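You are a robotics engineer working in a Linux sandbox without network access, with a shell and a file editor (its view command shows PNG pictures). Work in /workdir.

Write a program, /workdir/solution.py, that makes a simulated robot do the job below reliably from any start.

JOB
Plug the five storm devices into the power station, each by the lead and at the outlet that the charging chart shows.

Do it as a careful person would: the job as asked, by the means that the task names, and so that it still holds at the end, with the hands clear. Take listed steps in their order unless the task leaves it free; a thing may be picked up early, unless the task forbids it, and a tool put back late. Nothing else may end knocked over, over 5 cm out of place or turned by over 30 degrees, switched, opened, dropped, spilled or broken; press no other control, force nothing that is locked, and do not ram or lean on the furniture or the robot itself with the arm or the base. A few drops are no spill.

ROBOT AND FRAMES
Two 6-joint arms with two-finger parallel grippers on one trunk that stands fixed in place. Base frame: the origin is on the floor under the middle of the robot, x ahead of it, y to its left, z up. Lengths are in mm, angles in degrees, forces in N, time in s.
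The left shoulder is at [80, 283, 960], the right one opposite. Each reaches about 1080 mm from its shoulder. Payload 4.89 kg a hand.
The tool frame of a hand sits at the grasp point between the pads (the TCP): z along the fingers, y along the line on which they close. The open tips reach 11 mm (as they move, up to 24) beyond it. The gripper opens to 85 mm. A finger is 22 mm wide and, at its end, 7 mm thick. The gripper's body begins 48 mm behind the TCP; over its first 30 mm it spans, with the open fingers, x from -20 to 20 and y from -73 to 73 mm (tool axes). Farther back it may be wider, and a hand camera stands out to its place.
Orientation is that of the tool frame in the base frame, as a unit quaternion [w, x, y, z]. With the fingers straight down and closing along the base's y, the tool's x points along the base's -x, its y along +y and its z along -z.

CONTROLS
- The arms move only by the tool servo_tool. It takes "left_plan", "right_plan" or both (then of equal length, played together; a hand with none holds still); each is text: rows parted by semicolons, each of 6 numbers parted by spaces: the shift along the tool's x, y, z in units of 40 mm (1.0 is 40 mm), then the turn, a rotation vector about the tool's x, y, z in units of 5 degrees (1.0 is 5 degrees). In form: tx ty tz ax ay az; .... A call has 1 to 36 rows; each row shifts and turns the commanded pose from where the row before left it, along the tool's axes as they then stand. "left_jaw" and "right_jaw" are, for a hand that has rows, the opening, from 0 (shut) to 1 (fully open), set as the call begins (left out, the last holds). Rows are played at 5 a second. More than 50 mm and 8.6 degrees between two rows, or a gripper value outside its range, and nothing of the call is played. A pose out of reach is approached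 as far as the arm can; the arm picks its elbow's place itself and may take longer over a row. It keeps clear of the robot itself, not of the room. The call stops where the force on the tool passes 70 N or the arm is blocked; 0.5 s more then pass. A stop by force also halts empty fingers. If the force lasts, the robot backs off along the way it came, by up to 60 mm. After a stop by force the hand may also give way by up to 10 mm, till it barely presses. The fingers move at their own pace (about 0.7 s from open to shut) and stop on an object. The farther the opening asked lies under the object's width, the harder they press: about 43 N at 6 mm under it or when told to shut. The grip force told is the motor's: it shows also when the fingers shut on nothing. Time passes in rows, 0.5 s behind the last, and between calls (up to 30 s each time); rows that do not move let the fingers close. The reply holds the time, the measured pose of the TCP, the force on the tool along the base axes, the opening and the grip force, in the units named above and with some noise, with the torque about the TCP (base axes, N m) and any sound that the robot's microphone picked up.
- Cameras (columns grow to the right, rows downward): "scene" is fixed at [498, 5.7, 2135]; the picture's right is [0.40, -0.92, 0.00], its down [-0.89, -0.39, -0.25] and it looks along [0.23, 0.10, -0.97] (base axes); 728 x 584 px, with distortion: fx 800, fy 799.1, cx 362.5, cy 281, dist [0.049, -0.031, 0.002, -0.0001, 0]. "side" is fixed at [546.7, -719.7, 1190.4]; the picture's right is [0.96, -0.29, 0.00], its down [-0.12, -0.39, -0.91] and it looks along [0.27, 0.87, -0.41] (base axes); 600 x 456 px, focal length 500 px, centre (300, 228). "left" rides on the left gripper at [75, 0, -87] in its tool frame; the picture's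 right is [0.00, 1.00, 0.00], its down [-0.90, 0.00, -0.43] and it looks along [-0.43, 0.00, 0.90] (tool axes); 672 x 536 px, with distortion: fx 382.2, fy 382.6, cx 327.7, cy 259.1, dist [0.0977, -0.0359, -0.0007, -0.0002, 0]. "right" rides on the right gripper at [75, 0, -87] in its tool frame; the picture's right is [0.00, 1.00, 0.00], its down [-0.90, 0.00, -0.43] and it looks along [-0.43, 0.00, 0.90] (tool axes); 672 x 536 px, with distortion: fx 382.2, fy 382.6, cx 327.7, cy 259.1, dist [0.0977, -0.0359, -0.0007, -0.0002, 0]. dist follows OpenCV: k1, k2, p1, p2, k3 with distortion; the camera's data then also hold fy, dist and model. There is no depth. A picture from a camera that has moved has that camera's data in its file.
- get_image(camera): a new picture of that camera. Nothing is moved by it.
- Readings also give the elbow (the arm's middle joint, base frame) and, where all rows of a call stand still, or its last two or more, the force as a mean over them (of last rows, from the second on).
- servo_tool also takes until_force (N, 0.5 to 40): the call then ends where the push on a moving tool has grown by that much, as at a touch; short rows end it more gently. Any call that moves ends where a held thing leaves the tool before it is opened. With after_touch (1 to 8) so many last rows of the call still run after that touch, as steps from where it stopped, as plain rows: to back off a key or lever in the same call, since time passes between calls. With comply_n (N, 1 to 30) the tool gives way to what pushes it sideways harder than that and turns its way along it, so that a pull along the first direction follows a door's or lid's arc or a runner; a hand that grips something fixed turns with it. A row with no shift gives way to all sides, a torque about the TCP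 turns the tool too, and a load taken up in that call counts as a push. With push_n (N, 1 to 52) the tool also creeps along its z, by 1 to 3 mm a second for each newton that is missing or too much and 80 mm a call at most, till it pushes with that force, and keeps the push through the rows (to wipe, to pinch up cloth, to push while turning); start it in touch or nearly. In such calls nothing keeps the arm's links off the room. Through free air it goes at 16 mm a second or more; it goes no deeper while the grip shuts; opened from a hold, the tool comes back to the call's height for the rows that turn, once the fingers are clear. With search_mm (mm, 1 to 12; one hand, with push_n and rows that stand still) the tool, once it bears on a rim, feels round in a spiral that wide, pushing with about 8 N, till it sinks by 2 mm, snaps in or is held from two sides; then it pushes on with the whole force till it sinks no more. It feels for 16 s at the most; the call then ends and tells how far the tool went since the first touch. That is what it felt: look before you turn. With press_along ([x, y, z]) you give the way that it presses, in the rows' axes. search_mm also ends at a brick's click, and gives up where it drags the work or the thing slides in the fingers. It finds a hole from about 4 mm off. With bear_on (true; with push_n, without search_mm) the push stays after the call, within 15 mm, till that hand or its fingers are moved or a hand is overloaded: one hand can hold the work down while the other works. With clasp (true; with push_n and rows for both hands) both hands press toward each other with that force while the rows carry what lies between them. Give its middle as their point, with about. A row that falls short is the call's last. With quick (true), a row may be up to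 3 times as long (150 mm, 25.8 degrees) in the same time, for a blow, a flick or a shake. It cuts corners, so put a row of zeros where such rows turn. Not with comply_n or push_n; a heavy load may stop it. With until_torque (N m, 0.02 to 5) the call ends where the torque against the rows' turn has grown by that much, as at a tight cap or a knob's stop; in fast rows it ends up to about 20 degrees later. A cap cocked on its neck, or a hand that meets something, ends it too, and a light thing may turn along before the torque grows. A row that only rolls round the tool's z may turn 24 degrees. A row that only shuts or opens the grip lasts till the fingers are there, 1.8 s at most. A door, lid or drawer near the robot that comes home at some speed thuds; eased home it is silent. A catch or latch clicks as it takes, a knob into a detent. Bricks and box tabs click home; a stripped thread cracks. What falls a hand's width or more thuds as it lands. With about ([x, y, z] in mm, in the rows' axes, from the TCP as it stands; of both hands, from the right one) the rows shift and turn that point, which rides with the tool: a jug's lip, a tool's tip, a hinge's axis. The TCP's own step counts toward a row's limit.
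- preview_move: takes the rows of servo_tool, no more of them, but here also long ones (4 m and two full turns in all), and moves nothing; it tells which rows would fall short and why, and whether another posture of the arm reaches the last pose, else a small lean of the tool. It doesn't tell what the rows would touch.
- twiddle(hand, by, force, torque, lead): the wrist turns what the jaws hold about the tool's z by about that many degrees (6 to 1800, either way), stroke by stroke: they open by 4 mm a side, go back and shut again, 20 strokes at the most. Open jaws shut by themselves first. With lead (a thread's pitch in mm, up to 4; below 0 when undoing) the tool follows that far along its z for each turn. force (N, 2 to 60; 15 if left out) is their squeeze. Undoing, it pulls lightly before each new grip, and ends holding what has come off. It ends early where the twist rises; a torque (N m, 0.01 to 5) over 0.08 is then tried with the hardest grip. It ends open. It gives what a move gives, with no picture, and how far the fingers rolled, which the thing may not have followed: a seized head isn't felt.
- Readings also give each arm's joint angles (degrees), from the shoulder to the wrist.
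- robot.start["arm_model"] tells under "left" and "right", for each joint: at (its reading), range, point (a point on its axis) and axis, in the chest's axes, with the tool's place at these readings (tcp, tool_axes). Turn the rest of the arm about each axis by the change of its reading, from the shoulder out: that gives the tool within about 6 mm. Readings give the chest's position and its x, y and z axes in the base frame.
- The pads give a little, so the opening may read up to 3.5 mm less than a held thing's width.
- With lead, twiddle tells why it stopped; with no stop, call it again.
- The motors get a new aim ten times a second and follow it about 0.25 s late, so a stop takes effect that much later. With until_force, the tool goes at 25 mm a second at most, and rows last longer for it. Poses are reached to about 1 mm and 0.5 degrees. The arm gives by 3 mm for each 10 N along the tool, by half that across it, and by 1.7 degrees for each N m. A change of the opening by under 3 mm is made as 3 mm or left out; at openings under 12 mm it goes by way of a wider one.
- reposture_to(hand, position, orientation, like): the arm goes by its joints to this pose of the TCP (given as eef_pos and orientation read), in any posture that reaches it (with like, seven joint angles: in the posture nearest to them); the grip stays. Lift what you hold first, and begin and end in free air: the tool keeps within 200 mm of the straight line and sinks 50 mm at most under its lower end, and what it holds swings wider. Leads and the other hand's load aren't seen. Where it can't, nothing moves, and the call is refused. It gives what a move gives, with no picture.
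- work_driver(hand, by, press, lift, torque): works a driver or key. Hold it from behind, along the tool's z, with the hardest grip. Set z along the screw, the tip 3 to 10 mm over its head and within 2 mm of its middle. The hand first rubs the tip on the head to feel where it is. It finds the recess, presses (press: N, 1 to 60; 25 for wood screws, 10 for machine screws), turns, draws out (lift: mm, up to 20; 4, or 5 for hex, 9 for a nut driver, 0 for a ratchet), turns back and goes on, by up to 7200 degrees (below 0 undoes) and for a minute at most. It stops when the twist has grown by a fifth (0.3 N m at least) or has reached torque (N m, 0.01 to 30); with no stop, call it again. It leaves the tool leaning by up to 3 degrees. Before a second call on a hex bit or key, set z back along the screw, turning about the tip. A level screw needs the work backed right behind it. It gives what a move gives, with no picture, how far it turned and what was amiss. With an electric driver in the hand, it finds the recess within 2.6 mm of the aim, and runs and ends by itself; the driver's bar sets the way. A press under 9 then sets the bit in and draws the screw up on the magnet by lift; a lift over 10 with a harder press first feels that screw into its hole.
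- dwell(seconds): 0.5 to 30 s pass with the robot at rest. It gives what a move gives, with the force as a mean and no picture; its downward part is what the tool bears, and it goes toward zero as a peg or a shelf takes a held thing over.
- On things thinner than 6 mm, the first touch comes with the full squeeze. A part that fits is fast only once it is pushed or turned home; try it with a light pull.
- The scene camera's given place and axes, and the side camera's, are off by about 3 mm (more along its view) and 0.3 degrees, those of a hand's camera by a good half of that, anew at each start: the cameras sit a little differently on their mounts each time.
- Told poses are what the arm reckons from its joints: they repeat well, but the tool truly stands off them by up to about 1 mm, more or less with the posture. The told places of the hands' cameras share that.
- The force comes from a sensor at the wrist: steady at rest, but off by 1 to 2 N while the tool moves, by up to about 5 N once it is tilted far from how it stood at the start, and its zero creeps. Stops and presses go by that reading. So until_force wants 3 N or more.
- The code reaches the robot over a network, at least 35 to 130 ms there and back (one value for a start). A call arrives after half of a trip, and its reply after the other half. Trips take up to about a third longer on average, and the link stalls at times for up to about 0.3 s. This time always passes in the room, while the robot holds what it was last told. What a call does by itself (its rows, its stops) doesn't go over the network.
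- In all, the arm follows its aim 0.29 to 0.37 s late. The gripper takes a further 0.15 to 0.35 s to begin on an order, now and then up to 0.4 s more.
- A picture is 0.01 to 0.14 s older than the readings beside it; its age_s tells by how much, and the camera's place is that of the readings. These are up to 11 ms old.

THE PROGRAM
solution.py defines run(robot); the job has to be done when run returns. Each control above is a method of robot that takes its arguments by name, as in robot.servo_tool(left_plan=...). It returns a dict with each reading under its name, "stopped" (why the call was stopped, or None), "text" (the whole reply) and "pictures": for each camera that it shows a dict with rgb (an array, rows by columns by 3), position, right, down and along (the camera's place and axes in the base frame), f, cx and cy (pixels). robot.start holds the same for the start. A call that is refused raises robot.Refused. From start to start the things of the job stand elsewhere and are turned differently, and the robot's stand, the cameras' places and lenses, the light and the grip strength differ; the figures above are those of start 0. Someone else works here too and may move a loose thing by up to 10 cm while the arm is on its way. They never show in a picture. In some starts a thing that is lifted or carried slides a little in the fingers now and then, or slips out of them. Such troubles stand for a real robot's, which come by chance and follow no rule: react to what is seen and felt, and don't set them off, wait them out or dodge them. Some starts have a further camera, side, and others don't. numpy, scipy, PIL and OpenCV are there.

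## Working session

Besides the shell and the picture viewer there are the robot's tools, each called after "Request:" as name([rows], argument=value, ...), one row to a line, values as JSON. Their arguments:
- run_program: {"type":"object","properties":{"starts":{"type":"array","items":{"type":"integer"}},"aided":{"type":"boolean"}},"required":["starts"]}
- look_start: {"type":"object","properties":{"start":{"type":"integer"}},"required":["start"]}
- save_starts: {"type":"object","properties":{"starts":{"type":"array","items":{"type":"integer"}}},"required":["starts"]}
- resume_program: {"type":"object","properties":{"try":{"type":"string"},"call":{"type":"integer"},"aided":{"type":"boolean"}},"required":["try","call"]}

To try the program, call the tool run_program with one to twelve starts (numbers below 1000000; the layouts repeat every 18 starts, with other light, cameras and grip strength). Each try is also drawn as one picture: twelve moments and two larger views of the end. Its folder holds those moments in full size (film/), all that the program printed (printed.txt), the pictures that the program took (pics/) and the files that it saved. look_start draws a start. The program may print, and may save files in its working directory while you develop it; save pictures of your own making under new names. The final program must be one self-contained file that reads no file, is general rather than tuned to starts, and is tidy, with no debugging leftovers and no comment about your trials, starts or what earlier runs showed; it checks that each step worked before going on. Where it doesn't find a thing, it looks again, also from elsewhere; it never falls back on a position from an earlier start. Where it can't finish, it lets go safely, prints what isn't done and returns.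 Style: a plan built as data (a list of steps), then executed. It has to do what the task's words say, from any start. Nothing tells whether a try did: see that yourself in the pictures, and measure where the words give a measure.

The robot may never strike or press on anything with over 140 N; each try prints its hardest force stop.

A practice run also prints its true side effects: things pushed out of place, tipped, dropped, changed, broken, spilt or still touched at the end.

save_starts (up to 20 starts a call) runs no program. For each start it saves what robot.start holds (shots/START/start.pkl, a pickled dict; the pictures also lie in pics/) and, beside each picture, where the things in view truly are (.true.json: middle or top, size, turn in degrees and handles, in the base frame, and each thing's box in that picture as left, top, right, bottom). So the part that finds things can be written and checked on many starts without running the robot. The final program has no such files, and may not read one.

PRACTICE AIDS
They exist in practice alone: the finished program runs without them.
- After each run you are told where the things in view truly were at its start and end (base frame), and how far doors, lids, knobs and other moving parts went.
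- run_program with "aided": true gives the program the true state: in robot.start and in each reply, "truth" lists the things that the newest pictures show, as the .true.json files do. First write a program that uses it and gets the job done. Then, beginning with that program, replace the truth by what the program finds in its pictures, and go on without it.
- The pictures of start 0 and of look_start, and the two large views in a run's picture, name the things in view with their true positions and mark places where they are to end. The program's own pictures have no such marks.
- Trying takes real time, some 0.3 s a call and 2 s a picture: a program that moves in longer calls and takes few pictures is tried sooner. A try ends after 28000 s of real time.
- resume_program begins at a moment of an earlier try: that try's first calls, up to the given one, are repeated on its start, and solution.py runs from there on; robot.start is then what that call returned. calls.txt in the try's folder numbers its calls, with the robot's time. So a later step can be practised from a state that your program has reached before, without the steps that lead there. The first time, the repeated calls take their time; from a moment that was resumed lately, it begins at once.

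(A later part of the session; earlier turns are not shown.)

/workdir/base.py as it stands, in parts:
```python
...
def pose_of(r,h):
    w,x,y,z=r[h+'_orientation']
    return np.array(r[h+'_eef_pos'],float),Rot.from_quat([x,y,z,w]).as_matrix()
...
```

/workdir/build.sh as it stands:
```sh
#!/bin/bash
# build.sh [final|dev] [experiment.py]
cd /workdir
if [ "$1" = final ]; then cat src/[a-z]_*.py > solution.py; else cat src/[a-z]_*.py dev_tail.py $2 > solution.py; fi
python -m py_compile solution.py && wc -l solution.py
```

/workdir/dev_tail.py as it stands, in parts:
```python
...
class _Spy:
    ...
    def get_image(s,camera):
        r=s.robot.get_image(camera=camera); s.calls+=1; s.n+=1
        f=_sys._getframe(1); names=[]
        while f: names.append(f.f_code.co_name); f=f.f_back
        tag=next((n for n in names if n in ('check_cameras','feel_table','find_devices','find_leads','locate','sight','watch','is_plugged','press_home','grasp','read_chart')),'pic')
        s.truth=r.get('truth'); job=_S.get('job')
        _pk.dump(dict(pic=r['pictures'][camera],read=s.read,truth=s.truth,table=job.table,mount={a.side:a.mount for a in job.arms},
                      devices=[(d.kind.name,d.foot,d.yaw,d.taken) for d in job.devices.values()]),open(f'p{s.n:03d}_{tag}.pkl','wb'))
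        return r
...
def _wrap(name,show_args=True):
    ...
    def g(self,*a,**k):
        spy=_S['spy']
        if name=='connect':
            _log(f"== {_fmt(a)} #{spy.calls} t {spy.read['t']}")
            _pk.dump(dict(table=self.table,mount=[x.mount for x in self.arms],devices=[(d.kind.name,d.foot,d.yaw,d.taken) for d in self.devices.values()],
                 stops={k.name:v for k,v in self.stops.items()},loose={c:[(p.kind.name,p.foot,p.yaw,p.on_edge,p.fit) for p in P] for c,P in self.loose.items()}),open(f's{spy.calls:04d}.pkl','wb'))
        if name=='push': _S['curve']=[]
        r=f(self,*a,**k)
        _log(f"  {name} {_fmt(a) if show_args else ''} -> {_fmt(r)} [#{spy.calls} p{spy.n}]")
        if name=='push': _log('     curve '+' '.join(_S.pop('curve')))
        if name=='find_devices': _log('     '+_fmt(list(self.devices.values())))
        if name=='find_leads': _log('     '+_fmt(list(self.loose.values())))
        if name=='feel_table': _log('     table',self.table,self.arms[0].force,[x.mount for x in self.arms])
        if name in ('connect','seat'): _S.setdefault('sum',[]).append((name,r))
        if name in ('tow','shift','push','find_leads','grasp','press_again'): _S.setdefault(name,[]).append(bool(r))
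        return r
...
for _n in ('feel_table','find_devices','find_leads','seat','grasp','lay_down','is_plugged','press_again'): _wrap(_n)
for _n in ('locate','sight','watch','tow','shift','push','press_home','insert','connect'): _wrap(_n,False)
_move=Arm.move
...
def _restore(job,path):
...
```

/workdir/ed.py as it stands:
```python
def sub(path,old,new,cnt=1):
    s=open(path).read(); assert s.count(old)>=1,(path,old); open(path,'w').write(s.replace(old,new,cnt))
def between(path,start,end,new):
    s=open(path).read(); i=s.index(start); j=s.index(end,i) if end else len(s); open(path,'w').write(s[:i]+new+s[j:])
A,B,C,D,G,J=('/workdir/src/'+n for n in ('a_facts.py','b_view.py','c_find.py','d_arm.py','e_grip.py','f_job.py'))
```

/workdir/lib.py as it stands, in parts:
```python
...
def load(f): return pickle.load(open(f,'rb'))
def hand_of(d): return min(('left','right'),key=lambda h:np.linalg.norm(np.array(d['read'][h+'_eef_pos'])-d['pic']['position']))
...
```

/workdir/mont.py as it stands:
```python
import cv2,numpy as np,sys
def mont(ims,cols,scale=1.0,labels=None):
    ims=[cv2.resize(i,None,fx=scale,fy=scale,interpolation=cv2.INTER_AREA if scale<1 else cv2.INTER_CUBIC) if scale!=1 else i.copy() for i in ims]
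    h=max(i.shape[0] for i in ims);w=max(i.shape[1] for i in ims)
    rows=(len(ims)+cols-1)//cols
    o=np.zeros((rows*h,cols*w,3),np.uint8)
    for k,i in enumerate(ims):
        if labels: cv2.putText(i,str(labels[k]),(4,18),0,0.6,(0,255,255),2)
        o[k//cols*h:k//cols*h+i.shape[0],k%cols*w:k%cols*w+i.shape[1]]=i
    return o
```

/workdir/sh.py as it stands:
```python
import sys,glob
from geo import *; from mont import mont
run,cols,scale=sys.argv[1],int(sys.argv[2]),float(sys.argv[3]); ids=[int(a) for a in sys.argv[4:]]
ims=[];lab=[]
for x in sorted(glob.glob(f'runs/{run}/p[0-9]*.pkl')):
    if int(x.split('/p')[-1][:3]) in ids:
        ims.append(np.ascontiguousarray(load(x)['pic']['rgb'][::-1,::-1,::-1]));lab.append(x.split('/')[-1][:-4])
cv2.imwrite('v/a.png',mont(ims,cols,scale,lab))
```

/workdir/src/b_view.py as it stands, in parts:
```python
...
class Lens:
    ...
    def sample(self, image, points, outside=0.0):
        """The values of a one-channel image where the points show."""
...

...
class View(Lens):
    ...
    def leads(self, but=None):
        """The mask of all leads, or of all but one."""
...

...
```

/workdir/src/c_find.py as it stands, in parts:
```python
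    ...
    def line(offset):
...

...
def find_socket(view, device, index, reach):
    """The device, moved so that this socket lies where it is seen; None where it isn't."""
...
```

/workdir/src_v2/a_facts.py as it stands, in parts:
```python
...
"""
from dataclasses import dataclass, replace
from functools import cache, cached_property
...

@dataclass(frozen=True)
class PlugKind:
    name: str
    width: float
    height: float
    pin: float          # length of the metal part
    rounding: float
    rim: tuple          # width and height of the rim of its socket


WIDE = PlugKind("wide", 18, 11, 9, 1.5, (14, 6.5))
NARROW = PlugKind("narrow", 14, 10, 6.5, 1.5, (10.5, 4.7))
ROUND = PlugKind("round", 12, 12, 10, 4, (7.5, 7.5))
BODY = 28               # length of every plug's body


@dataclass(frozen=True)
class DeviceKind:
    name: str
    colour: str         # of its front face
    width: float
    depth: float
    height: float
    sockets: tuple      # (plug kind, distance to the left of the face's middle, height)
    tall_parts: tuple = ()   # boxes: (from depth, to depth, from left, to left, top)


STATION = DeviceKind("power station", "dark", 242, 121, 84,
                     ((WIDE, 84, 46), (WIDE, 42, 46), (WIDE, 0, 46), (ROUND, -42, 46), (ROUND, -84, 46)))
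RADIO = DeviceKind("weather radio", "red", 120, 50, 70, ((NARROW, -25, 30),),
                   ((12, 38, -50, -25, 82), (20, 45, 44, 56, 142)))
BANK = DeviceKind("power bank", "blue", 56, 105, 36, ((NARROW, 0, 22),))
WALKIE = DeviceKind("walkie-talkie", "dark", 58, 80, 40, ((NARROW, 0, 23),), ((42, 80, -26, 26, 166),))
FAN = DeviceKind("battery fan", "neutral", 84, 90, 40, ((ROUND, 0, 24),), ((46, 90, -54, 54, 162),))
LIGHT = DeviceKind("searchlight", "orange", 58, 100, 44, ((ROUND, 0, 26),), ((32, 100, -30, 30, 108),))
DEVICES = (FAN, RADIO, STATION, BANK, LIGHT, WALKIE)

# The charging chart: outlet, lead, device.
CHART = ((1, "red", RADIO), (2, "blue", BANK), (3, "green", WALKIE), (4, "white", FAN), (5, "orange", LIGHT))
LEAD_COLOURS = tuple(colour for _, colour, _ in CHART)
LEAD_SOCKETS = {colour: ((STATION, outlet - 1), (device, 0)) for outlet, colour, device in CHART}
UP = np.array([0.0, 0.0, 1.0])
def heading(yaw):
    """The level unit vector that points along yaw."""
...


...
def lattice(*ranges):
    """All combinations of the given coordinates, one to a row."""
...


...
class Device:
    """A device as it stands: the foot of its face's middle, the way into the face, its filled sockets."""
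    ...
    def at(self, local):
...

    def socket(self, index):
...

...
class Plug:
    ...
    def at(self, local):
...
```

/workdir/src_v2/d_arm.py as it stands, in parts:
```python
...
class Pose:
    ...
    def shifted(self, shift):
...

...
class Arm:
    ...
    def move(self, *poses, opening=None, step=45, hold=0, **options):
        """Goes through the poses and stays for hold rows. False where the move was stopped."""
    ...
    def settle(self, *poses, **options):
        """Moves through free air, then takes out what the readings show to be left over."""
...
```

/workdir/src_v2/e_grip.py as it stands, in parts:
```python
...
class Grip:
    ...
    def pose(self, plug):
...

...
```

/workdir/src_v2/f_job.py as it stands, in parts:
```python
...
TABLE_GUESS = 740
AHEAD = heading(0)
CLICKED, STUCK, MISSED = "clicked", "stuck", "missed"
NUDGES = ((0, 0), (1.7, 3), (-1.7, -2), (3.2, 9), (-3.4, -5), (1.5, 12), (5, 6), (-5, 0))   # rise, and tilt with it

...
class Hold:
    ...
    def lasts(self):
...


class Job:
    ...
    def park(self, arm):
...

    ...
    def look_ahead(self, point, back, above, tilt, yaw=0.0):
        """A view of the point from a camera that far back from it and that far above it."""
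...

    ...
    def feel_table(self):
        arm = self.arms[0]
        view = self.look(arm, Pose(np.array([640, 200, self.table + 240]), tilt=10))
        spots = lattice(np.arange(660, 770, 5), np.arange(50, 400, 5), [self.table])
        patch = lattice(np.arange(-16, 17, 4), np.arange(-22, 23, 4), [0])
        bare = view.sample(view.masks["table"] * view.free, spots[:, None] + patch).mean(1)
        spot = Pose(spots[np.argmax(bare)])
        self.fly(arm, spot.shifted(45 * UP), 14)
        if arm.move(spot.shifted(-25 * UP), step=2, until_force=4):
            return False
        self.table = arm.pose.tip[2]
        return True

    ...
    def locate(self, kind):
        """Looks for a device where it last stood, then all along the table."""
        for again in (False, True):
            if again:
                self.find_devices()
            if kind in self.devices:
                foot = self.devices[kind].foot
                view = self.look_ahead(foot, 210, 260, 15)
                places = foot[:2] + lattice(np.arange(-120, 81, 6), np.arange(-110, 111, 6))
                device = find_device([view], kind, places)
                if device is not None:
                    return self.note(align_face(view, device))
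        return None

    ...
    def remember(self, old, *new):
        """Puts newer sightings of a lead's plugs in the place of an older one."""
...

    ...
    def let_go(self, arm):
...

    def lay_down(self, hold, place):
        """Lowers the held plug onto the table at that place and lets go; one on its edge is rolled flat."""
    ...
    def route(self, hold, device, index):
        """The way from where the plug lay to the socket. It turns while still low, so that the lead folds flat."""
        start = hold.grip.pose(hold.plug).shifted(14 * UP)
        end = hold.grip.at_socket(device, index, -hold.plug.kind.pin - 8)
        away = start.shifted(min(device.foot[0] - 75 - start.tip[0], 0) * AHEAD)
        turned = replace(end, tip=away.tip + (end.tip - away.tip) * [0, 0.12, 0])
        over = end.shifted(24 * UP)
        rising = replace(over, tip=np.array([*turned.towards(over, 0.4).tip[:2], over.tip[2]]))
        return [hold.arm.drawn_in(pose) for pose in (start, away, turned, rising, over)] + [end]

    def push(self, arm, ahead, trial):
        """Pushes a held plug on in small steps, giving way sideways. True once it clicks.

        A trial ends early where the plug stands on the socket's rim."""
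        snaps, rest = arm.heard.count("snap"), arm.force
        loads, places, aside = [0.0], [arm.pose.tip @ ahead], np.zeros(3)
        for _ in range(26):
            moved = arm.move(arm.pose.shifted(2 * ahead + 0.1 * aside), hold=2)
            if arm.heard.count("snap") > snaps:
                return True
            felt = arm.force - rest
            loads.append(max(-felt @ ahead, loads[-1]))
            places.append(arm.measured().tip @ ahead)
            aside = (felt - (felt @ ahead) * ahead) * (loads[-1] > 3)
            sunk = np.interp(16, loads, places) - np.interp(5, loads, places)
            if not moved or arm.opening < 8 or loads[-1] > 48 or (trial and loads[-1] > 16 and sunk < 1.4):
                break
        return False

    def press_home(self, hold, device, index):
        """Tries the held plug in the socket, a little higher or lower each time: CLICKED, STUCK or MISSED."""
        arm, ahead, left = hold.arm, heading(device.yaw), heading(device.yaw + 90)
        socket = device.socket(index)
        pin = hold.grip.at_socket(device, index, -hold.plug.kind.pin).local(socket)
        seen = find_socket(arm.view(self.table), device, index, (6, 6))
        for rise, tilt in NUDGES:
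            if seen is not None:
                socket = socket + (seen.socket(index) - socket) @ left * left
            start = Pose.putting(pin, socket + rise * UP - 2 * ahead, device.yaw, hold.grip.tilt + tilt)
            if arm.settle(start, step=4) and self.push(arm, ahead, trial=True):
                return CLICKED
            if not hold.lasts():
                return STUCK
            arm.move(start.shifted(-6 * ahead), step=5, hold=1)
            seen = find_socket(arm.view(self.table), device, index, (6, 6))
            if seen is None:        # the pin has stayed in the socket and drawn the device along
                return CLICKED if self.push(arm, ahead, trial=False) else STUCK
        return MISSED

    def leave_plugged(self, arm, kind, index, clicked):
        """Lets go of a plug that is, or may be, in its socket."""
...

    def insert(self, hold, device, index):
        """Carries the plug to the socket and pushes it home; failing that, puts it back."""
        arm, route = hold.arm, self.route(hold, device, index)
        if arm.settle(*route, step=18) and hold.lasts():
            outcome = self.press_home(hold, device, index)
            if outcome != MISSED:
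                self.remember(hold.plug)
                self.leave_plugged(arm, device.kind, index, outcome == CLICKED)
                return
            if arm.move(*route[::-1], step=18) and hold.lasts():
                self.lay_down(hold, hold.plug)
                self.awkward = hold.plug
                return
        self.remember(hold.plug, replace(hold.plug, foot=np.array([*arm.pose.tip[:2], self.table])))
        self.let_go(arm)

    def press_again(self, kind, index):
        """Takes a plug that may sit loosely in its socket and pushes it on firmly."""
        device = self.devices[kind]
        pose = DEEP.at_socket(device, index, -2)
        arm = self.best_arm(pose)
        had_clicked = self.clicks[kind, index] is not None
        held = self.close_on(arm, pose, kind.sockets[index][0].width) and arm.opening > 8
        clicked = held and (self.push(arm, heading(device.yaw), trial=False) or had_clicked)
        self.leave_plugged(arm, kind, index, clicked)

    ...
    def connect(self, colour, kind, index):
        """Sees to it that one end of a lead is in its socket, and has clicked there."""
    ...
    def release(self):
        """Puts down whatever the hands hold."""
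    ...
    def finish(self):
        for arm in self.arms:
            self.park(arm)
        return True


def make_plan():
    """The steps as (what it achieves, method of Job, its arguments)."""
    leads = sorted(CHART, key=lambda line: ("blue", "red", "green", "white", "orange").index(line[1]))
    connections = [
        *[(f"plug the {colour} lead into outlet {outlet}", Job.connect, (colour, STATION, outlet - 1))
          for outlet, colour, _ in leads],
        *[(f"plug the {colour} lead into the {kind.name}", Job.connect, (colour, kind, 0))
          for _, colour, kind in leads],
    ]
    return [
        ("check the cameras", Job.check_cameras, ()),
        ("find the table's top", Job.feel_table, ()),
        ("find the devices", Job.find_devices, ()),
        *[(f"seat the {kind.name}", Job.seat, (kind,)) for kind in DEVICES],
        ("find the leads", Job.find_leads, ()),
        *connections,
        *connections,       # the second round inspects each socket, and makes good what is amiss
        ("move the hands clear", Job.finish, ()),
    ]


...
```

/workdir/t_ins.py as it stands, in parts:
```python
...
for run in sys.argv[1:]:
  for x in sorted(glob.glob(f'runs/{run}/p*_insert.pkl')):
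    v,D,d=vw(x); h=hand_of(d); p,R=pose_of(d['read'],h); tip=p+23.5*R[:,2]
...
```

View /workdir/v/a.png

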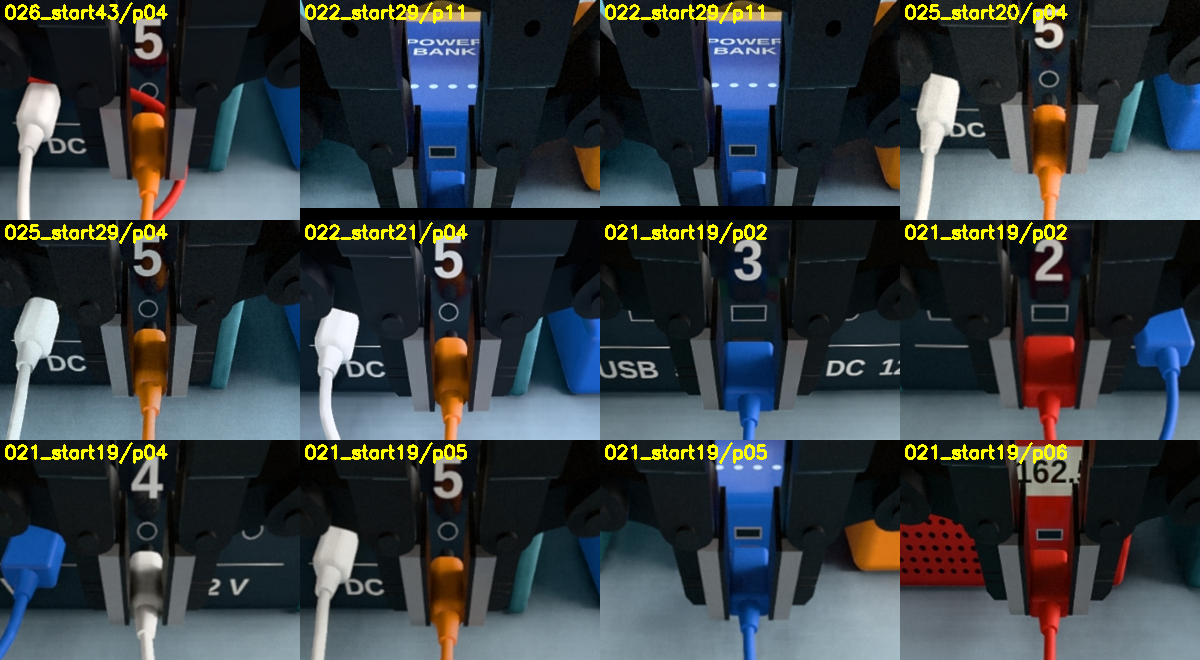

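```bash
cd /workdir && sed -i "s#glob.glob(f'runs/{run}/p\*_insert.pkl')#glob.glob(f'runs/{run}/p*_insert.pkl')+glob.glob(f'runs/{run}/p*_press_home.pkl')#" t_ins.py && cat > t_ins2.py <<'E'
from lib import *
import sys
A=[]
for run in sum((sorted(glob.glob(f'runs/{a}*')) for a in sys.argv[1:]),[]):
  for x in sorted(glob.glob(run+'/p*_press_home.pkl')+glob.glob(run+'/p*_insert.pkl')):
    d=load(x); h=hand_of(d); p,R=pose_of(d['read'],h); tip=p+23.5*R[:,2]
    T=[t for t in d['truth'] or [] if 'plug' in t['name']]
    if not T: continue
    t=min(T,key=lambda t:np.linalg.norm(np.array(t['centre'])-tip))
    e=np.array(t['centre'])-tip
    n,f,y,_=min(d['devices'],key=lambda q:abs(q[1][1]-tip[1]) - (60 if q[0]=='power station' else 0))
    k=[k for k in DEVICES if k.name==n][0]; D=Device(k,f,y); i=min(range(len(k.sockets)),key=lambda i:abs(D.socket(i)[1]-tip[1]))
    dz=t['centre'][2]-740-k.sockets[i][2]
    A.append((*e[:2],dz,t['tilt']-90))
    if abs(dz)>1 or abs(t['tilt']-90)>2 or abs(e[0]-3.5)>2.5: print(x[5:],t['name'],e,'dz',dz,'tilt',t['tilt'])
A=np.array(A); print(len(A),A.mean(0),A.std(0))
E
python t_ins2.py 022 025 026
```

```text
022_start20/p023_insert.pkl blue wide plug [ 3.2 -0.5  0.2] dz -2.0 tilt 90
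022_start20/p028_insert.pkl red wide plug [ 4.3 -0.3  2. ] dz -2.0 tilt 90
022_start20/p046_insert.pkl orange round plug [5.6 0.2 1. ] dz -1.0 tilt 94
022_start20/p051_insert.pkl blue narrow plug [ 2.5 -0.6  1.7] dz -2.0 tilt 90
022_start20/p054_insert.pkl blue narrow plug [ 3.4 -0.3  1.6] dz -2.0 tilt 90
022_start20/p057_insert.pkl blue narrow plug [ 2.5 -0.1  1.9] dz -2.0 tilt 90
022_start20/p060_insert.pkl blue narrow plug [ 1.8 -0.5  1.5] dz -3.0 tilt 90
022_start20/p063_insert.pkl red narrow plug [1.4 0.1 1.6] dz -2.0 tilt 90
022_start20/p066_insert.pkl red narrow plug [2.2 0.4 1.4] dz -3.0 tilt 90
022_start20/p069_insert.pkl red narrow plug [2.5 0.1 1.3] dz -2.0 tilt 90
022_start20/p074_insert.pkl green narrow plug [ 2.6 -0.2  1.3] dz -3.0 tilt 91
022_start20/p077_insert.pkl green narrow plug [ 2.2 -0.   1.9] dz -3.0 tilt 90
022_start20/p080_insert.pkl green narrow plug [ 2.4 -0.1  2. ] dz -3.0 tilt 90
022_start20/p083_insert.pkl green narrow plug [ 2.5 -0.4  1.1] dz -4.0 tilt 90
022_start20/p086_insert.pkl white round plug [ 4.6 -0.2  2.8] dz -2.0 tilt 90
022_start21/p031_insert.pkl red wide plug [3.  1.  0.6] dz -2.0 tilt 94
022_start21/p035_insert.pkl green wide plug [ 3.6 -0.   1.7] dz -2.0 tilt 91
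022_start21/p039_insert.pkl white round plug [ 2.8 -0.3  2.8] dz -2.0 tilt 90
022_start21/p044_insert.pkl orange round plug [5.3 0.2 2.8] dz -2.0 tilt 90
022_start23/p029_insert.pkl red wide plug [ 6.   0.7 -1.2] dz 0.0 tilt 94
022_start23/p038_insert.pkl white round plug [ 5.4 -0.1 -1.4] dz -2.0 tilt 94
022_start23/p051_insert.pkl red narrow plug [ 2.9 -0.5  1.1] dz -1.0 tilt 87
022_start23/p054_insert.pkl red narrow plug [2.4 0.  4. ] dz 1.0 tilt 80
022_start23/p057_insert.pkl red narrow plug [2.3 0.3 3.9] dz 0.0 tilt 79
022_start23/p060_insert.pkl red narrow plug [ 2.7 -0.1  4.6] dz 1.0 tilt 79
022_start23/p068_insert.pkl white round plug [3.6 0.7 2.2] dz -2.0 tilt 90
022_start23/p073_insert.pkl orange round plug [ 6.   0.3 -0.6] dz 0.0 tilt 90
022_start27/p026_insert.pkl blue narrow plug [ 3.8 -0.3  4.7] dz 5.0 tilt 75
022_start27/p038_insert.pkl blue wide plug [4.8 0.2 3. ] dz -1.0 tilt 85
022_start27/p046_insert.pkl red wide plug [ 3.6 -0.4  1.3] dz -3.0 tilt 90
022_start27/p094_insert.pkl red narrow plug [ 4.5 -0.6  1.8] dz -2.0 tilt 90
022_start27/p097_insert.pkl red narrow plug [ 4.6 -0.2  1.7] dz -3.0 tilt 90
022_start27/p100_insert.pkl red narrow plug [ 5.4 -0.6  1.7] dz -3.0 tilt 90
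022_start27/p105_insert.pkl green narrow plug [ 4.6 -0.5  0.7] dz -2.0 tilt 90
022_start27/p108_insert.pkl green narrow plug [ 4.1 -0.2  1.4] dz -2.0 tilt 90
022_start27/p111_insert.pkl green narrow plug [ 3.5 -1.   1. ] dz -2.0 tilt 90
022_start27/p119_insert.pkl orange round plug [5.1 0.4 2.6] dz -2.0 tilt 90
022_start29/p032_insert.pkl red wide plug [3.2 0.3 0.3] dz 2.0 tilt 90
022_start29/p112_insert.pkl blue narrow plug [ 4.4 -0.2 -0.9] dz -26.0 tilt 90
022_start29/p115_insert.pkl blue narrow plug [ 3.6 -0.2  1.8] dz -26.0 tilt 90
022_start29/p118_insert.pkl blue narrow plug [ 3.3 -1.   0.9] dz -27.0 tilt 90
022_start29/p121_insert.pkl blue narrow plug [ 3.1 -0.7  1.2] dz -27.0 tilt 90
022_start29/p124_insert.pkl red narrow plug [ 4.  -1.   1.3] dz -2.0 tilt 90
022_start29/p132_insert.pkl white round plug [ 6.3 -0.2  1.6] dz -3.0 tilt 93
022_start29/p138_insert.pkl white round plug [ 4.4 -0.6  1.3] dz -2.0 tilt 90
022_start29/p142_insert.pkl orange round plug [ 7.1 -0.6  0.3] dz -21.0 tilt 90
022_start33/p032_insert.pkl blue narrow plug [2.9 0.3 1.1] dz -1.0 tilt 85
022_start33/p038_insert.pkl blue narrow plug [ 1.2  0.8 -0. ] dz 2.0 tilt 90
022_start33/p041_insert.pkl blue narrow plug [2.3 0.3 0.1] dz 2.0 tilt 90
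022_start33/p044_insert.pkl red wide plug [ 2.8  0.1 -1.2] dz -2.0 tilt 90
022_start33/p050_insert.pkl green wide plug [ 4.7  0.4 -0. ] dz -2.0 tilt 91
022_start33/p054_insert.pkl white round plug [ 4.2 -0.   2.7] dz -3.0 tilt 92
022_start33/p058_insert.pkl orange round plug [4.7 0.1 0.8] dz -3.0 tilt 92
022_start33/p082_insert.pkl red narrow plug [3.8 0.3 1.1] dz -2.0 tilt 90
022_start33/p092_insert.pkl white round plug [ 5.6 -0.   3. ] dz -2.0 tilt 90
025_start20/p039_press_home.pkl green wide plug [ 5.1 -0.1  2.2] dz 1.0 tilt 86
025_start24/p067_press_home.pkl white round plug [-1.5 -0.8  3.4] dz 1.0 tilt 93
025_start24/p068_press_home.pkl white round plug [-2.3 -0.2  2.4] dz 3.0 tilt 95
025_start24/p073_press_home.pkl orange round plug [ 6.4 -0.5  1.4] dz -1.0 tilt 93
025_start27/p047_press_home.pkl white round plug [ 4.4 -0.8  1.3] dz 0.0 tilt 87
025_start27/p080_press_home.pkl blue wide plug [4.5 0.2 0.9] dz 0.0 tilt 87
025_start29/p054_press_home.pkl blue narrow plug [ 6.  -0.6  1.4] dz 0.0 tilt 90
025_start29/p076_press_home.pkl white round plug [ 6.2 -0.2  0.2] dz -1.0 tilt 90
025_start29/p080_press_home.pkl orange round plug [ 7.5 -0.2  1.6] dz 0.0 tilt 90
025_start33/p039_press_home.pkl green wide plug [ 4.9  1.2 -0.9] dz 0.0 tilt 96
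026_start29/p071_press_home.pkl orange round plug [ 6.9 -0.5 -1.2] dz 0.0 tilt 90
026_start39/p036_press_home.pkl red wide plug [ 6.  -0.  -1.2] dz 0.0 tilt 88
026_start39/p071_press_home.pkl orange round plug [ 6.2 -0.4  1.4] dz 0.0 tilt 90
026_start43/p060_press_home.pkl red narrow plug [ 2.6 -1.   1.1] dz 1.0 tilt 86
026_start43/p072_press_home.pkl orange round plug [ 7.4 -0.7  0.4] dz 0.0 tilt 89
203 [ 4.  -0.1 -1.  -0.2] [1.3 0.4 4.1 2.1]
```

```bash
cd /workdir && python - <<'E'
from ed import *
s=open(C).read()
s+='''

def shows_rider(view, colour, device, index):
    """Whether another lead lies across the plug that is held before the socket."""
    kind, left, height = device.kind.sockets[index]
    top = lattice(np.arange(-BODY, 7) - kind.pin - STAND_OFF, np.arange(-4, 5), [kind.height / 2 + 2])
    return view.sample(view.leads(but=colour), device.at(top + [0, left, height])).sum() > 15
'''
open(C,'w').write(s)
sub(A,"BODY = 28               # length of every plug's body\n","BODY = 28               # length of every plug's body\nSTAND_OFF = 8           # between a plug's pin and the socket, before it is tried\n")
sub(J,"-hold.plug.kind.pin - 8)","-hold.plug.kind.pin - STAND_OFF)")
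sub(J,'''    def push(self, arm''','''    def bring(self, hold, route, device, index):
        """Carries the plug before the socket, and returns the view from there; None where that fails.

        If it has scooped up another lead, it is drawn out from under it, nose down, and brought over it."""
        arm, end = hold.arm, route[-1]
        nose_down = replace(end.shifted(-70 * AHEAD), tilt=end.tilt - 35)
        low = nose_down.shifted([-30, 0, self.table + 24 - end.tip[2]])
        shedding = [*map(arm.drawn_in, (nose_down, low, end.shifted([-100, 0, 50]), end.shifted(35 * UP))), end]
        for way in (route, shedding, shedding):
            if not (arm.settle(*way, step=18) and hold.lasts()):
                break
            view = arm.view(self.table)
            if not shows_rider(view, hold.plug.colour, device, index):
                return view
        return None

    def push(self, arm''')
sub(J,"def press_home(self, hold, device, index):","def press_home(self, hold, device, index, view):")
sub(J,'''        seen = find_socket(arm.view(self.table), device, index, (6, 6))
        for rise''','''        seen = find_socket(view, device, index, (6, 6))
        for rise''')
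between(J,"        if arm.settle(*route, step=18) and hold.lasts():","    def press_again",'''        view = self.bring(hold, route, device, index)
        outcome = self.press_home(hold, device, index, view) if view else MISSED
        if outcome != MISSED:
            self.remember(hold.plug)
            self.leave_plugged(arm, device.kind, index, outcome == CLICKED)
            return
        reached = np.argmin([np.linalg.norm(pose.tip - arm.pose.tip) for pose in route])
        if hold.lasts() and arm.move(*route[reached::-1], step=18) and hold.lasts():
            self.lay_down(hold, hold.plug)
            self.awkward = hold.plug
        else:
            self.remember(hold.plug, replace(hold.plug, foot=np.array([*arm.pose.tip[:2], self.table])))
            self.let_go(arm)

''')
sub(J,"self.look_ahead(foot, 210, 260, 15)","self.look_ahead(foot, 210, 260, 21)")
sub('/workdir/dev_tail.py',"'is_plugged','press_home',","'is_plugged','press_home','bring',")
sub('/workdir/dev_tail.py',"'push','press_home','insert'","'push','bring','press_home','insert'")
E
cat ex/e1.py; cat > ex/e3.py <<'E'

def experiment(robot):
    job=Job(robot); _restore(job,'/workdir/runs/026_start43/s0251.pkl')
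    job.connect('orange',STATION,4)
    job.connect('red',RADIO,0)
    job.finish()
E
./build.sh dev ex/e3.py
```

```text
def T(r,name):
    return [(t['centre'],t['yaw'],t['tilt']) for t in r.get('truth') or [] if name in t['name']]
def experiment(robot):
    job=Job(robot); job.table=740.8; arm=job.arms[0]
    def show(tag):
        r=robot.get_image(camera='left'); print(tag,arm.measured().tip,arm.opening,arm.force,T(r,'green wide'))
    show('start')
    p=arm.pose
    arm.move(p,p.shifted(14*UP),step=8); show('lift')
    place=Plug('green',WIDE,np.array([793.1,94.8,740.8]),100); pose=Grip(8,4,4.3,0).pose(place)
    arm.move(pose.shifted(14*UP),step=20); show('over')
    # precision of free moves
    arm.move(pose.shifted(0.5*UP),step=3,until_force=8); show('down')
    job.let_go(arm)
    for tip,yaw,tilt in (((700,300,800),90,15),((800,60,800),0,15),((700,-100,800),-90,15),((800,330,800),0,15)):
        g=Pose(np.array(tip,float),yaw,tilt); arm.move(g.shifted(60*UP),g,step=25,hold=2); s=''
        for i in range(4):
            m=arm.measured(); s+=f' {m.tip-g.tip}{np.round(m.angles-g.angles,2)}'
            arm.pose=m; arm.move(g,hold=2)
        print(s)
    s=''
    for i in range(1,8):
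        h=g.shifted(2*i*AHEAD); arm.move(h,hold=2); s+=f' {arm.measured().tip-h.tip}'
    print(s)
1399 solution.py
```

Request:
resume_program(try="026_start43", call=251, aided=true)

```text
start 43: the program ran to its end; ended at 615 s after 99 calls; force stops 0; side effects: none; picture: runs/027_start43/film.png
truly, at the start (base frame, mm): red lead middle [784.0, 82.0, 742.0]; red wide plug middle [776.0, -160.0, 745.0], turned 178.0 degrees; red narrow plug middle [791.0, 322.0, 745.0], turned -2.0 degrees; blue lead middle [804.0, -123.0, 742.0]; blue wide plug middle [812.0, 148.0, 745.0], turned -2.0 degrees; blue narrow plug middle [795.0, -393.0, 745.0], turned 178.0 degrees; green lead middle [749.0, -177.0, 742.0]; green wide plug middle [701.0, 119.0, 745.0], turned 9.0 degrees; green narrow plug middle [794.0, -472.0, 745.0], turned -170.0 degrees; white lead middle [666.0, 3.0, 742.0]; white round plug middle [642.0, -298.0, 746.0], turned 175.0 degrees; white round plug middle [692.0, 303.0, 746.0], turned -5.0 degrees; orange lead middle [728.0, -158.0, 743.0]; orange round plug middle [775.0, 56.0, 746.0], turned -7.0 degrees; orange round plug middle [707.0, -376.0, 746.0], turned 178.0 degrees; searchlight middle [877.0, -288.0, 794.0], turned -89.0 degrees
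truly, at the end (base frame, mm): red lead middle [754.0, 66.0, 761.0]; red wide plug middle [856.0, 65.0, 786.0], turned -89.0 degrees; red narrow plug middle [854.0, 170.0, 770.0], turned -90.0 degrees; blue lead middle [816.0, -163.0, 749.0]; blue wide plug middle [856.0, 23.0, 786.0], turned -91.0 degrees; blue narrow plug middle [800.0, -394.0, 745.0], turned 144.0 degrees; green lead middle [726.0, -186.0, 749.0]; green wide plug middle [856.0, -19.0, 786.0], turned -90.0 degrees; green narrow plug middle [789.0, -445.0, 745.0], turned -170.0 degrees; white lead middle [674.0, 31.0, 750.0]; white round plug middle [856.0, -61.0, 786.0], turned -90.0 degrees; white round plug middle [689.0, 282.0, 746.0], turned -15.0 degrees; orange lead middle [710.0, -174.0, 754.0]; orange round plug middle [855.0, -103.0, 786.0], turned -90.0 degrees; orange round plug middle [708.0, -363.0, 746.0], turned -162.0 degrees
connected 11 {'shift': '1', 'grasp': '111', 'push': '11', 'find_leads': '1'} t 615.2 pics 16 wall 337
```

```bash
cd /workdir && python lg.py 027_start43 -f; ls runs/027_start43 | head -40 | tr '\n' ' '; python sh.py 027_start43 3 0.62 4 5 6 7 15 16
```

```text
== orange power station 4 #0 t 435.7
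 sight -> <power station [865.2 -18.3] 0.1> [#3 p1]
 watch -> <orange round [758.7 57.3] 73 f0.89> c0/52/111/98 [#5 p2]
 shut 11.9 [-0.8 0.4 0.7]
 grasp left grip(14,4,4.3,0) -> 11.9 [#14 p2]
 touch False [732.5 86. 746.7] [-0.6 0.1 0.3]
 lay_down <hold left open 20.1 F [-0.4 0.7 0.3]> <orange round [728.7 72.3] 73 f0.89> -> None [#18 p2]
 shift -> True [#18 p2]
 watch -> <orange round [727.8 73.3] 74 f0.85> c0/0/0/0 [#22 p3]
 shut 11.9 [-1.2 0.7 0.5]
 grasp right grip(-4,15,1.0,0.0) -> 11.9 [#32 p3]
 bring -> [#36 p5]
 push -> True [#47 p5]
 843.3(-2,-0,-0) 844.8(-3,1,-0) 845.9(-5,1,-0) 847.4(-8,0,-0) 849.0(-8,0,-0) 850.8(-10,-1,1)*
 press_home -> clicked [#47 p5]
 insert -> None [#50 p5]
 is_plugged orange power station 4 -> True [#53 p6]
 connect -> True [#53 p6]
== red weather radio 0 #53 t 531.5
 sight -> <weather radio [868.1 196. ] 0.1> [#56 p7]
 find_leads -> True [#69 p13]
 <red narrow [756.6 94. ] 48 f0.82> <blue narrow [795.7 -392.5] -124 f0.73> <green narrow [785.3 -444.2] -78 f0.80> <white round [688.3 281.7] 73 f0.78> <orange round [704.8 -361.3] -70 f0.76>
 watch -> <red narrow [759.6 94.6] 49 f0.87> c0/0/0/0 [#72 p14]
 shut 13.9 [-0.6 0.6 0.3]
 grasp left grip(-4,15,1.0,0.0) -> 13.9 [#79 p14]
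 bring -> [#84 p15]
 push -> True [#92 p15]
 846.4(-3,1,1) 847.8(-6,1,1) 848.3(-10,1,2) 850.9(-9,1,2)*
 press_home -> clicked [#92 p15]
 insert -> None [#95 p15]
 is_plugged red weather radio 0 -> True [#98 p16]
 connect -> True [#98 p16]

calls.txt film film.png log.txt p001_sight.pkl p002_watch.pkl p003_watch.pkl p004_bring.pkl p005_bring.pkl p006_is_plugged.pkl p007_sight.pkl p008_watch.pkl p009_find_leads.pkl p010_find_leads.pkl p011_find_leads.pkl p012_find_leads.pkl p013_find_leads.pkl p014_watch.pkl p015_bring.pkl p016_is_plugged.pkl pics printed.txt s0000.pkl s0053.pkl solution.py 
```

View /workdir/v/a.png

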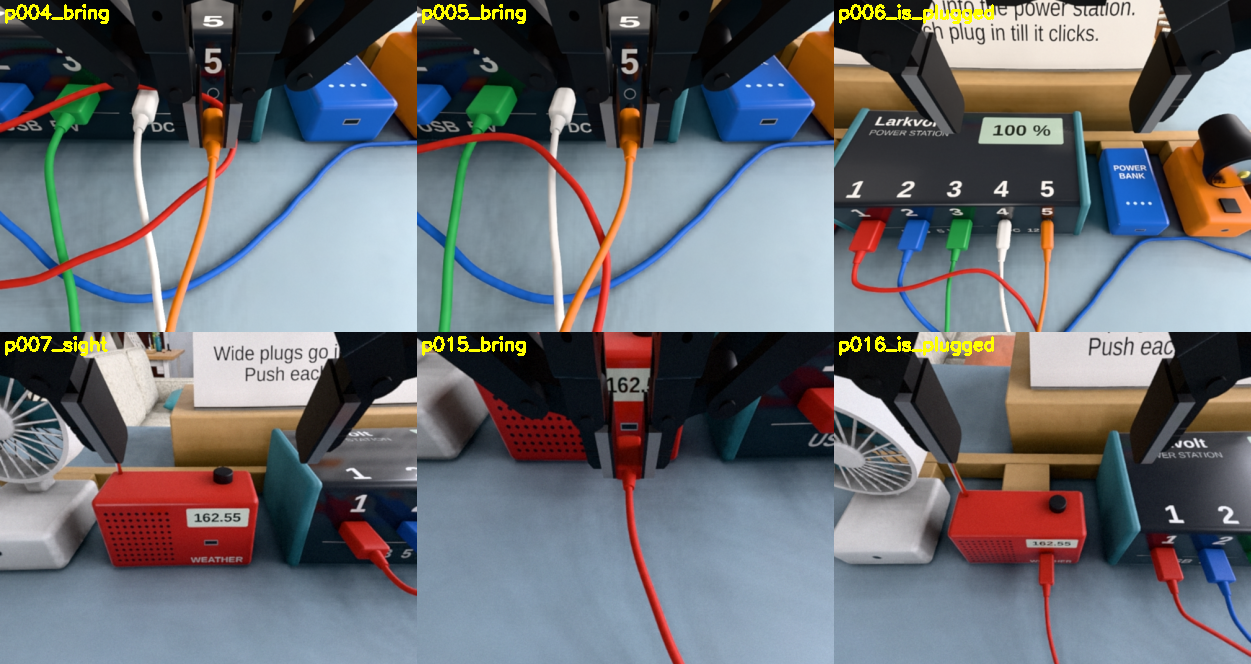

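```bash
cd /workdir && python - <<'E'
from ed import *
sub(J,'''            if arm.heard.count("snap") > snaps:
                return True
''','''            if arm.heard.count("snap") > snaps:
                arm.move(arm.pose.shifted(np.interp((rest - arm.force) @ ahead, (8, 20), (3, 0)) * ahead), hold=2)
                return True
''')
sub(J,"if arm.move(spot.shifted(-25 * UP), step=2, until_force=4):","if arm.move(spot.shifted(-100 * UP), step=2, until_force=4):")
between(J,"def make_plan():",None,'''@dataclass(frozen=True)
class Step:
    words: str
    action: Callable
    arguments: tuple = ()
    vital: bool = False     # nothing can follow where it fails
    aim: bool = False       # it is a part of the job, not a means to it


def make_plan():
    leads = sorted(CHART, key=lambda line: LEAD_ORDER.index(line[1]))
    connections = [
        *[Step(f"plug the {colour} lead into outlet {outlet}", Job.connect, (colour, STATION, outlet - 1), aim=True)
          for outlet, colour, _ in leads],
        *[Step(f"plug the {colour} lead into the {kind.name}", Job.connect, (colour, kind, 0), aim=True)
          for _, colour, kind in leads],
    ]
    return [
        Step("check the cameras", Job.check_cameras),
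        Step("find the table's top", Job.feel_table, vital=True),
        Step("find the devices", Job.find_devices, vital=True),
        *[Step(f"seat the {kind.name}", Job.seat, (kind,)) for kind in DEVICES],
        Step("find the leads", Job.find_leads),
        *connections,
        *connections,       # the second round inspects each socket, and makes good what is amiss
    ]


def run(robot):
    job, plan = Job(robot), make_plan()
    done = {step: False for step in plan if step.vital or step.aim}
    for step in plan:
        try:
            worked = step.action(job, *step.arguments)
        except robot.Refused:
            worked = False
            job.release()
        if step in done:
            done[step] = worked
        if step.vital and not worked:
            break
    job.finish()
    for step, worked in done.items():
        if not worked:
            print(f"Not done: {step.words}.")
''')
sub(J,'''            self.park(arm)
        return True

''','''            self.park(arm)

''')
sub(J,'''AHEAD = heading(0)
''','''AHEAD = heading(0)
LEAD_ORDER = ("blue", "red", "green", "white", "orange")
''')
sub(A,"from dataclasses import","from collections.abc import Callable\nfrom dataclasses import")
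E
sed -i "s/if name=='connect':/if name=='connect':/" dev_tail.py; grep -n "def finish" -A4 src/f_job.py; ./build.sh dev
```

```text
510:    def finish(self):
511-        for arm in self.arms:
512-            self.park(arm)
513-
514-
1407 solution.py
```

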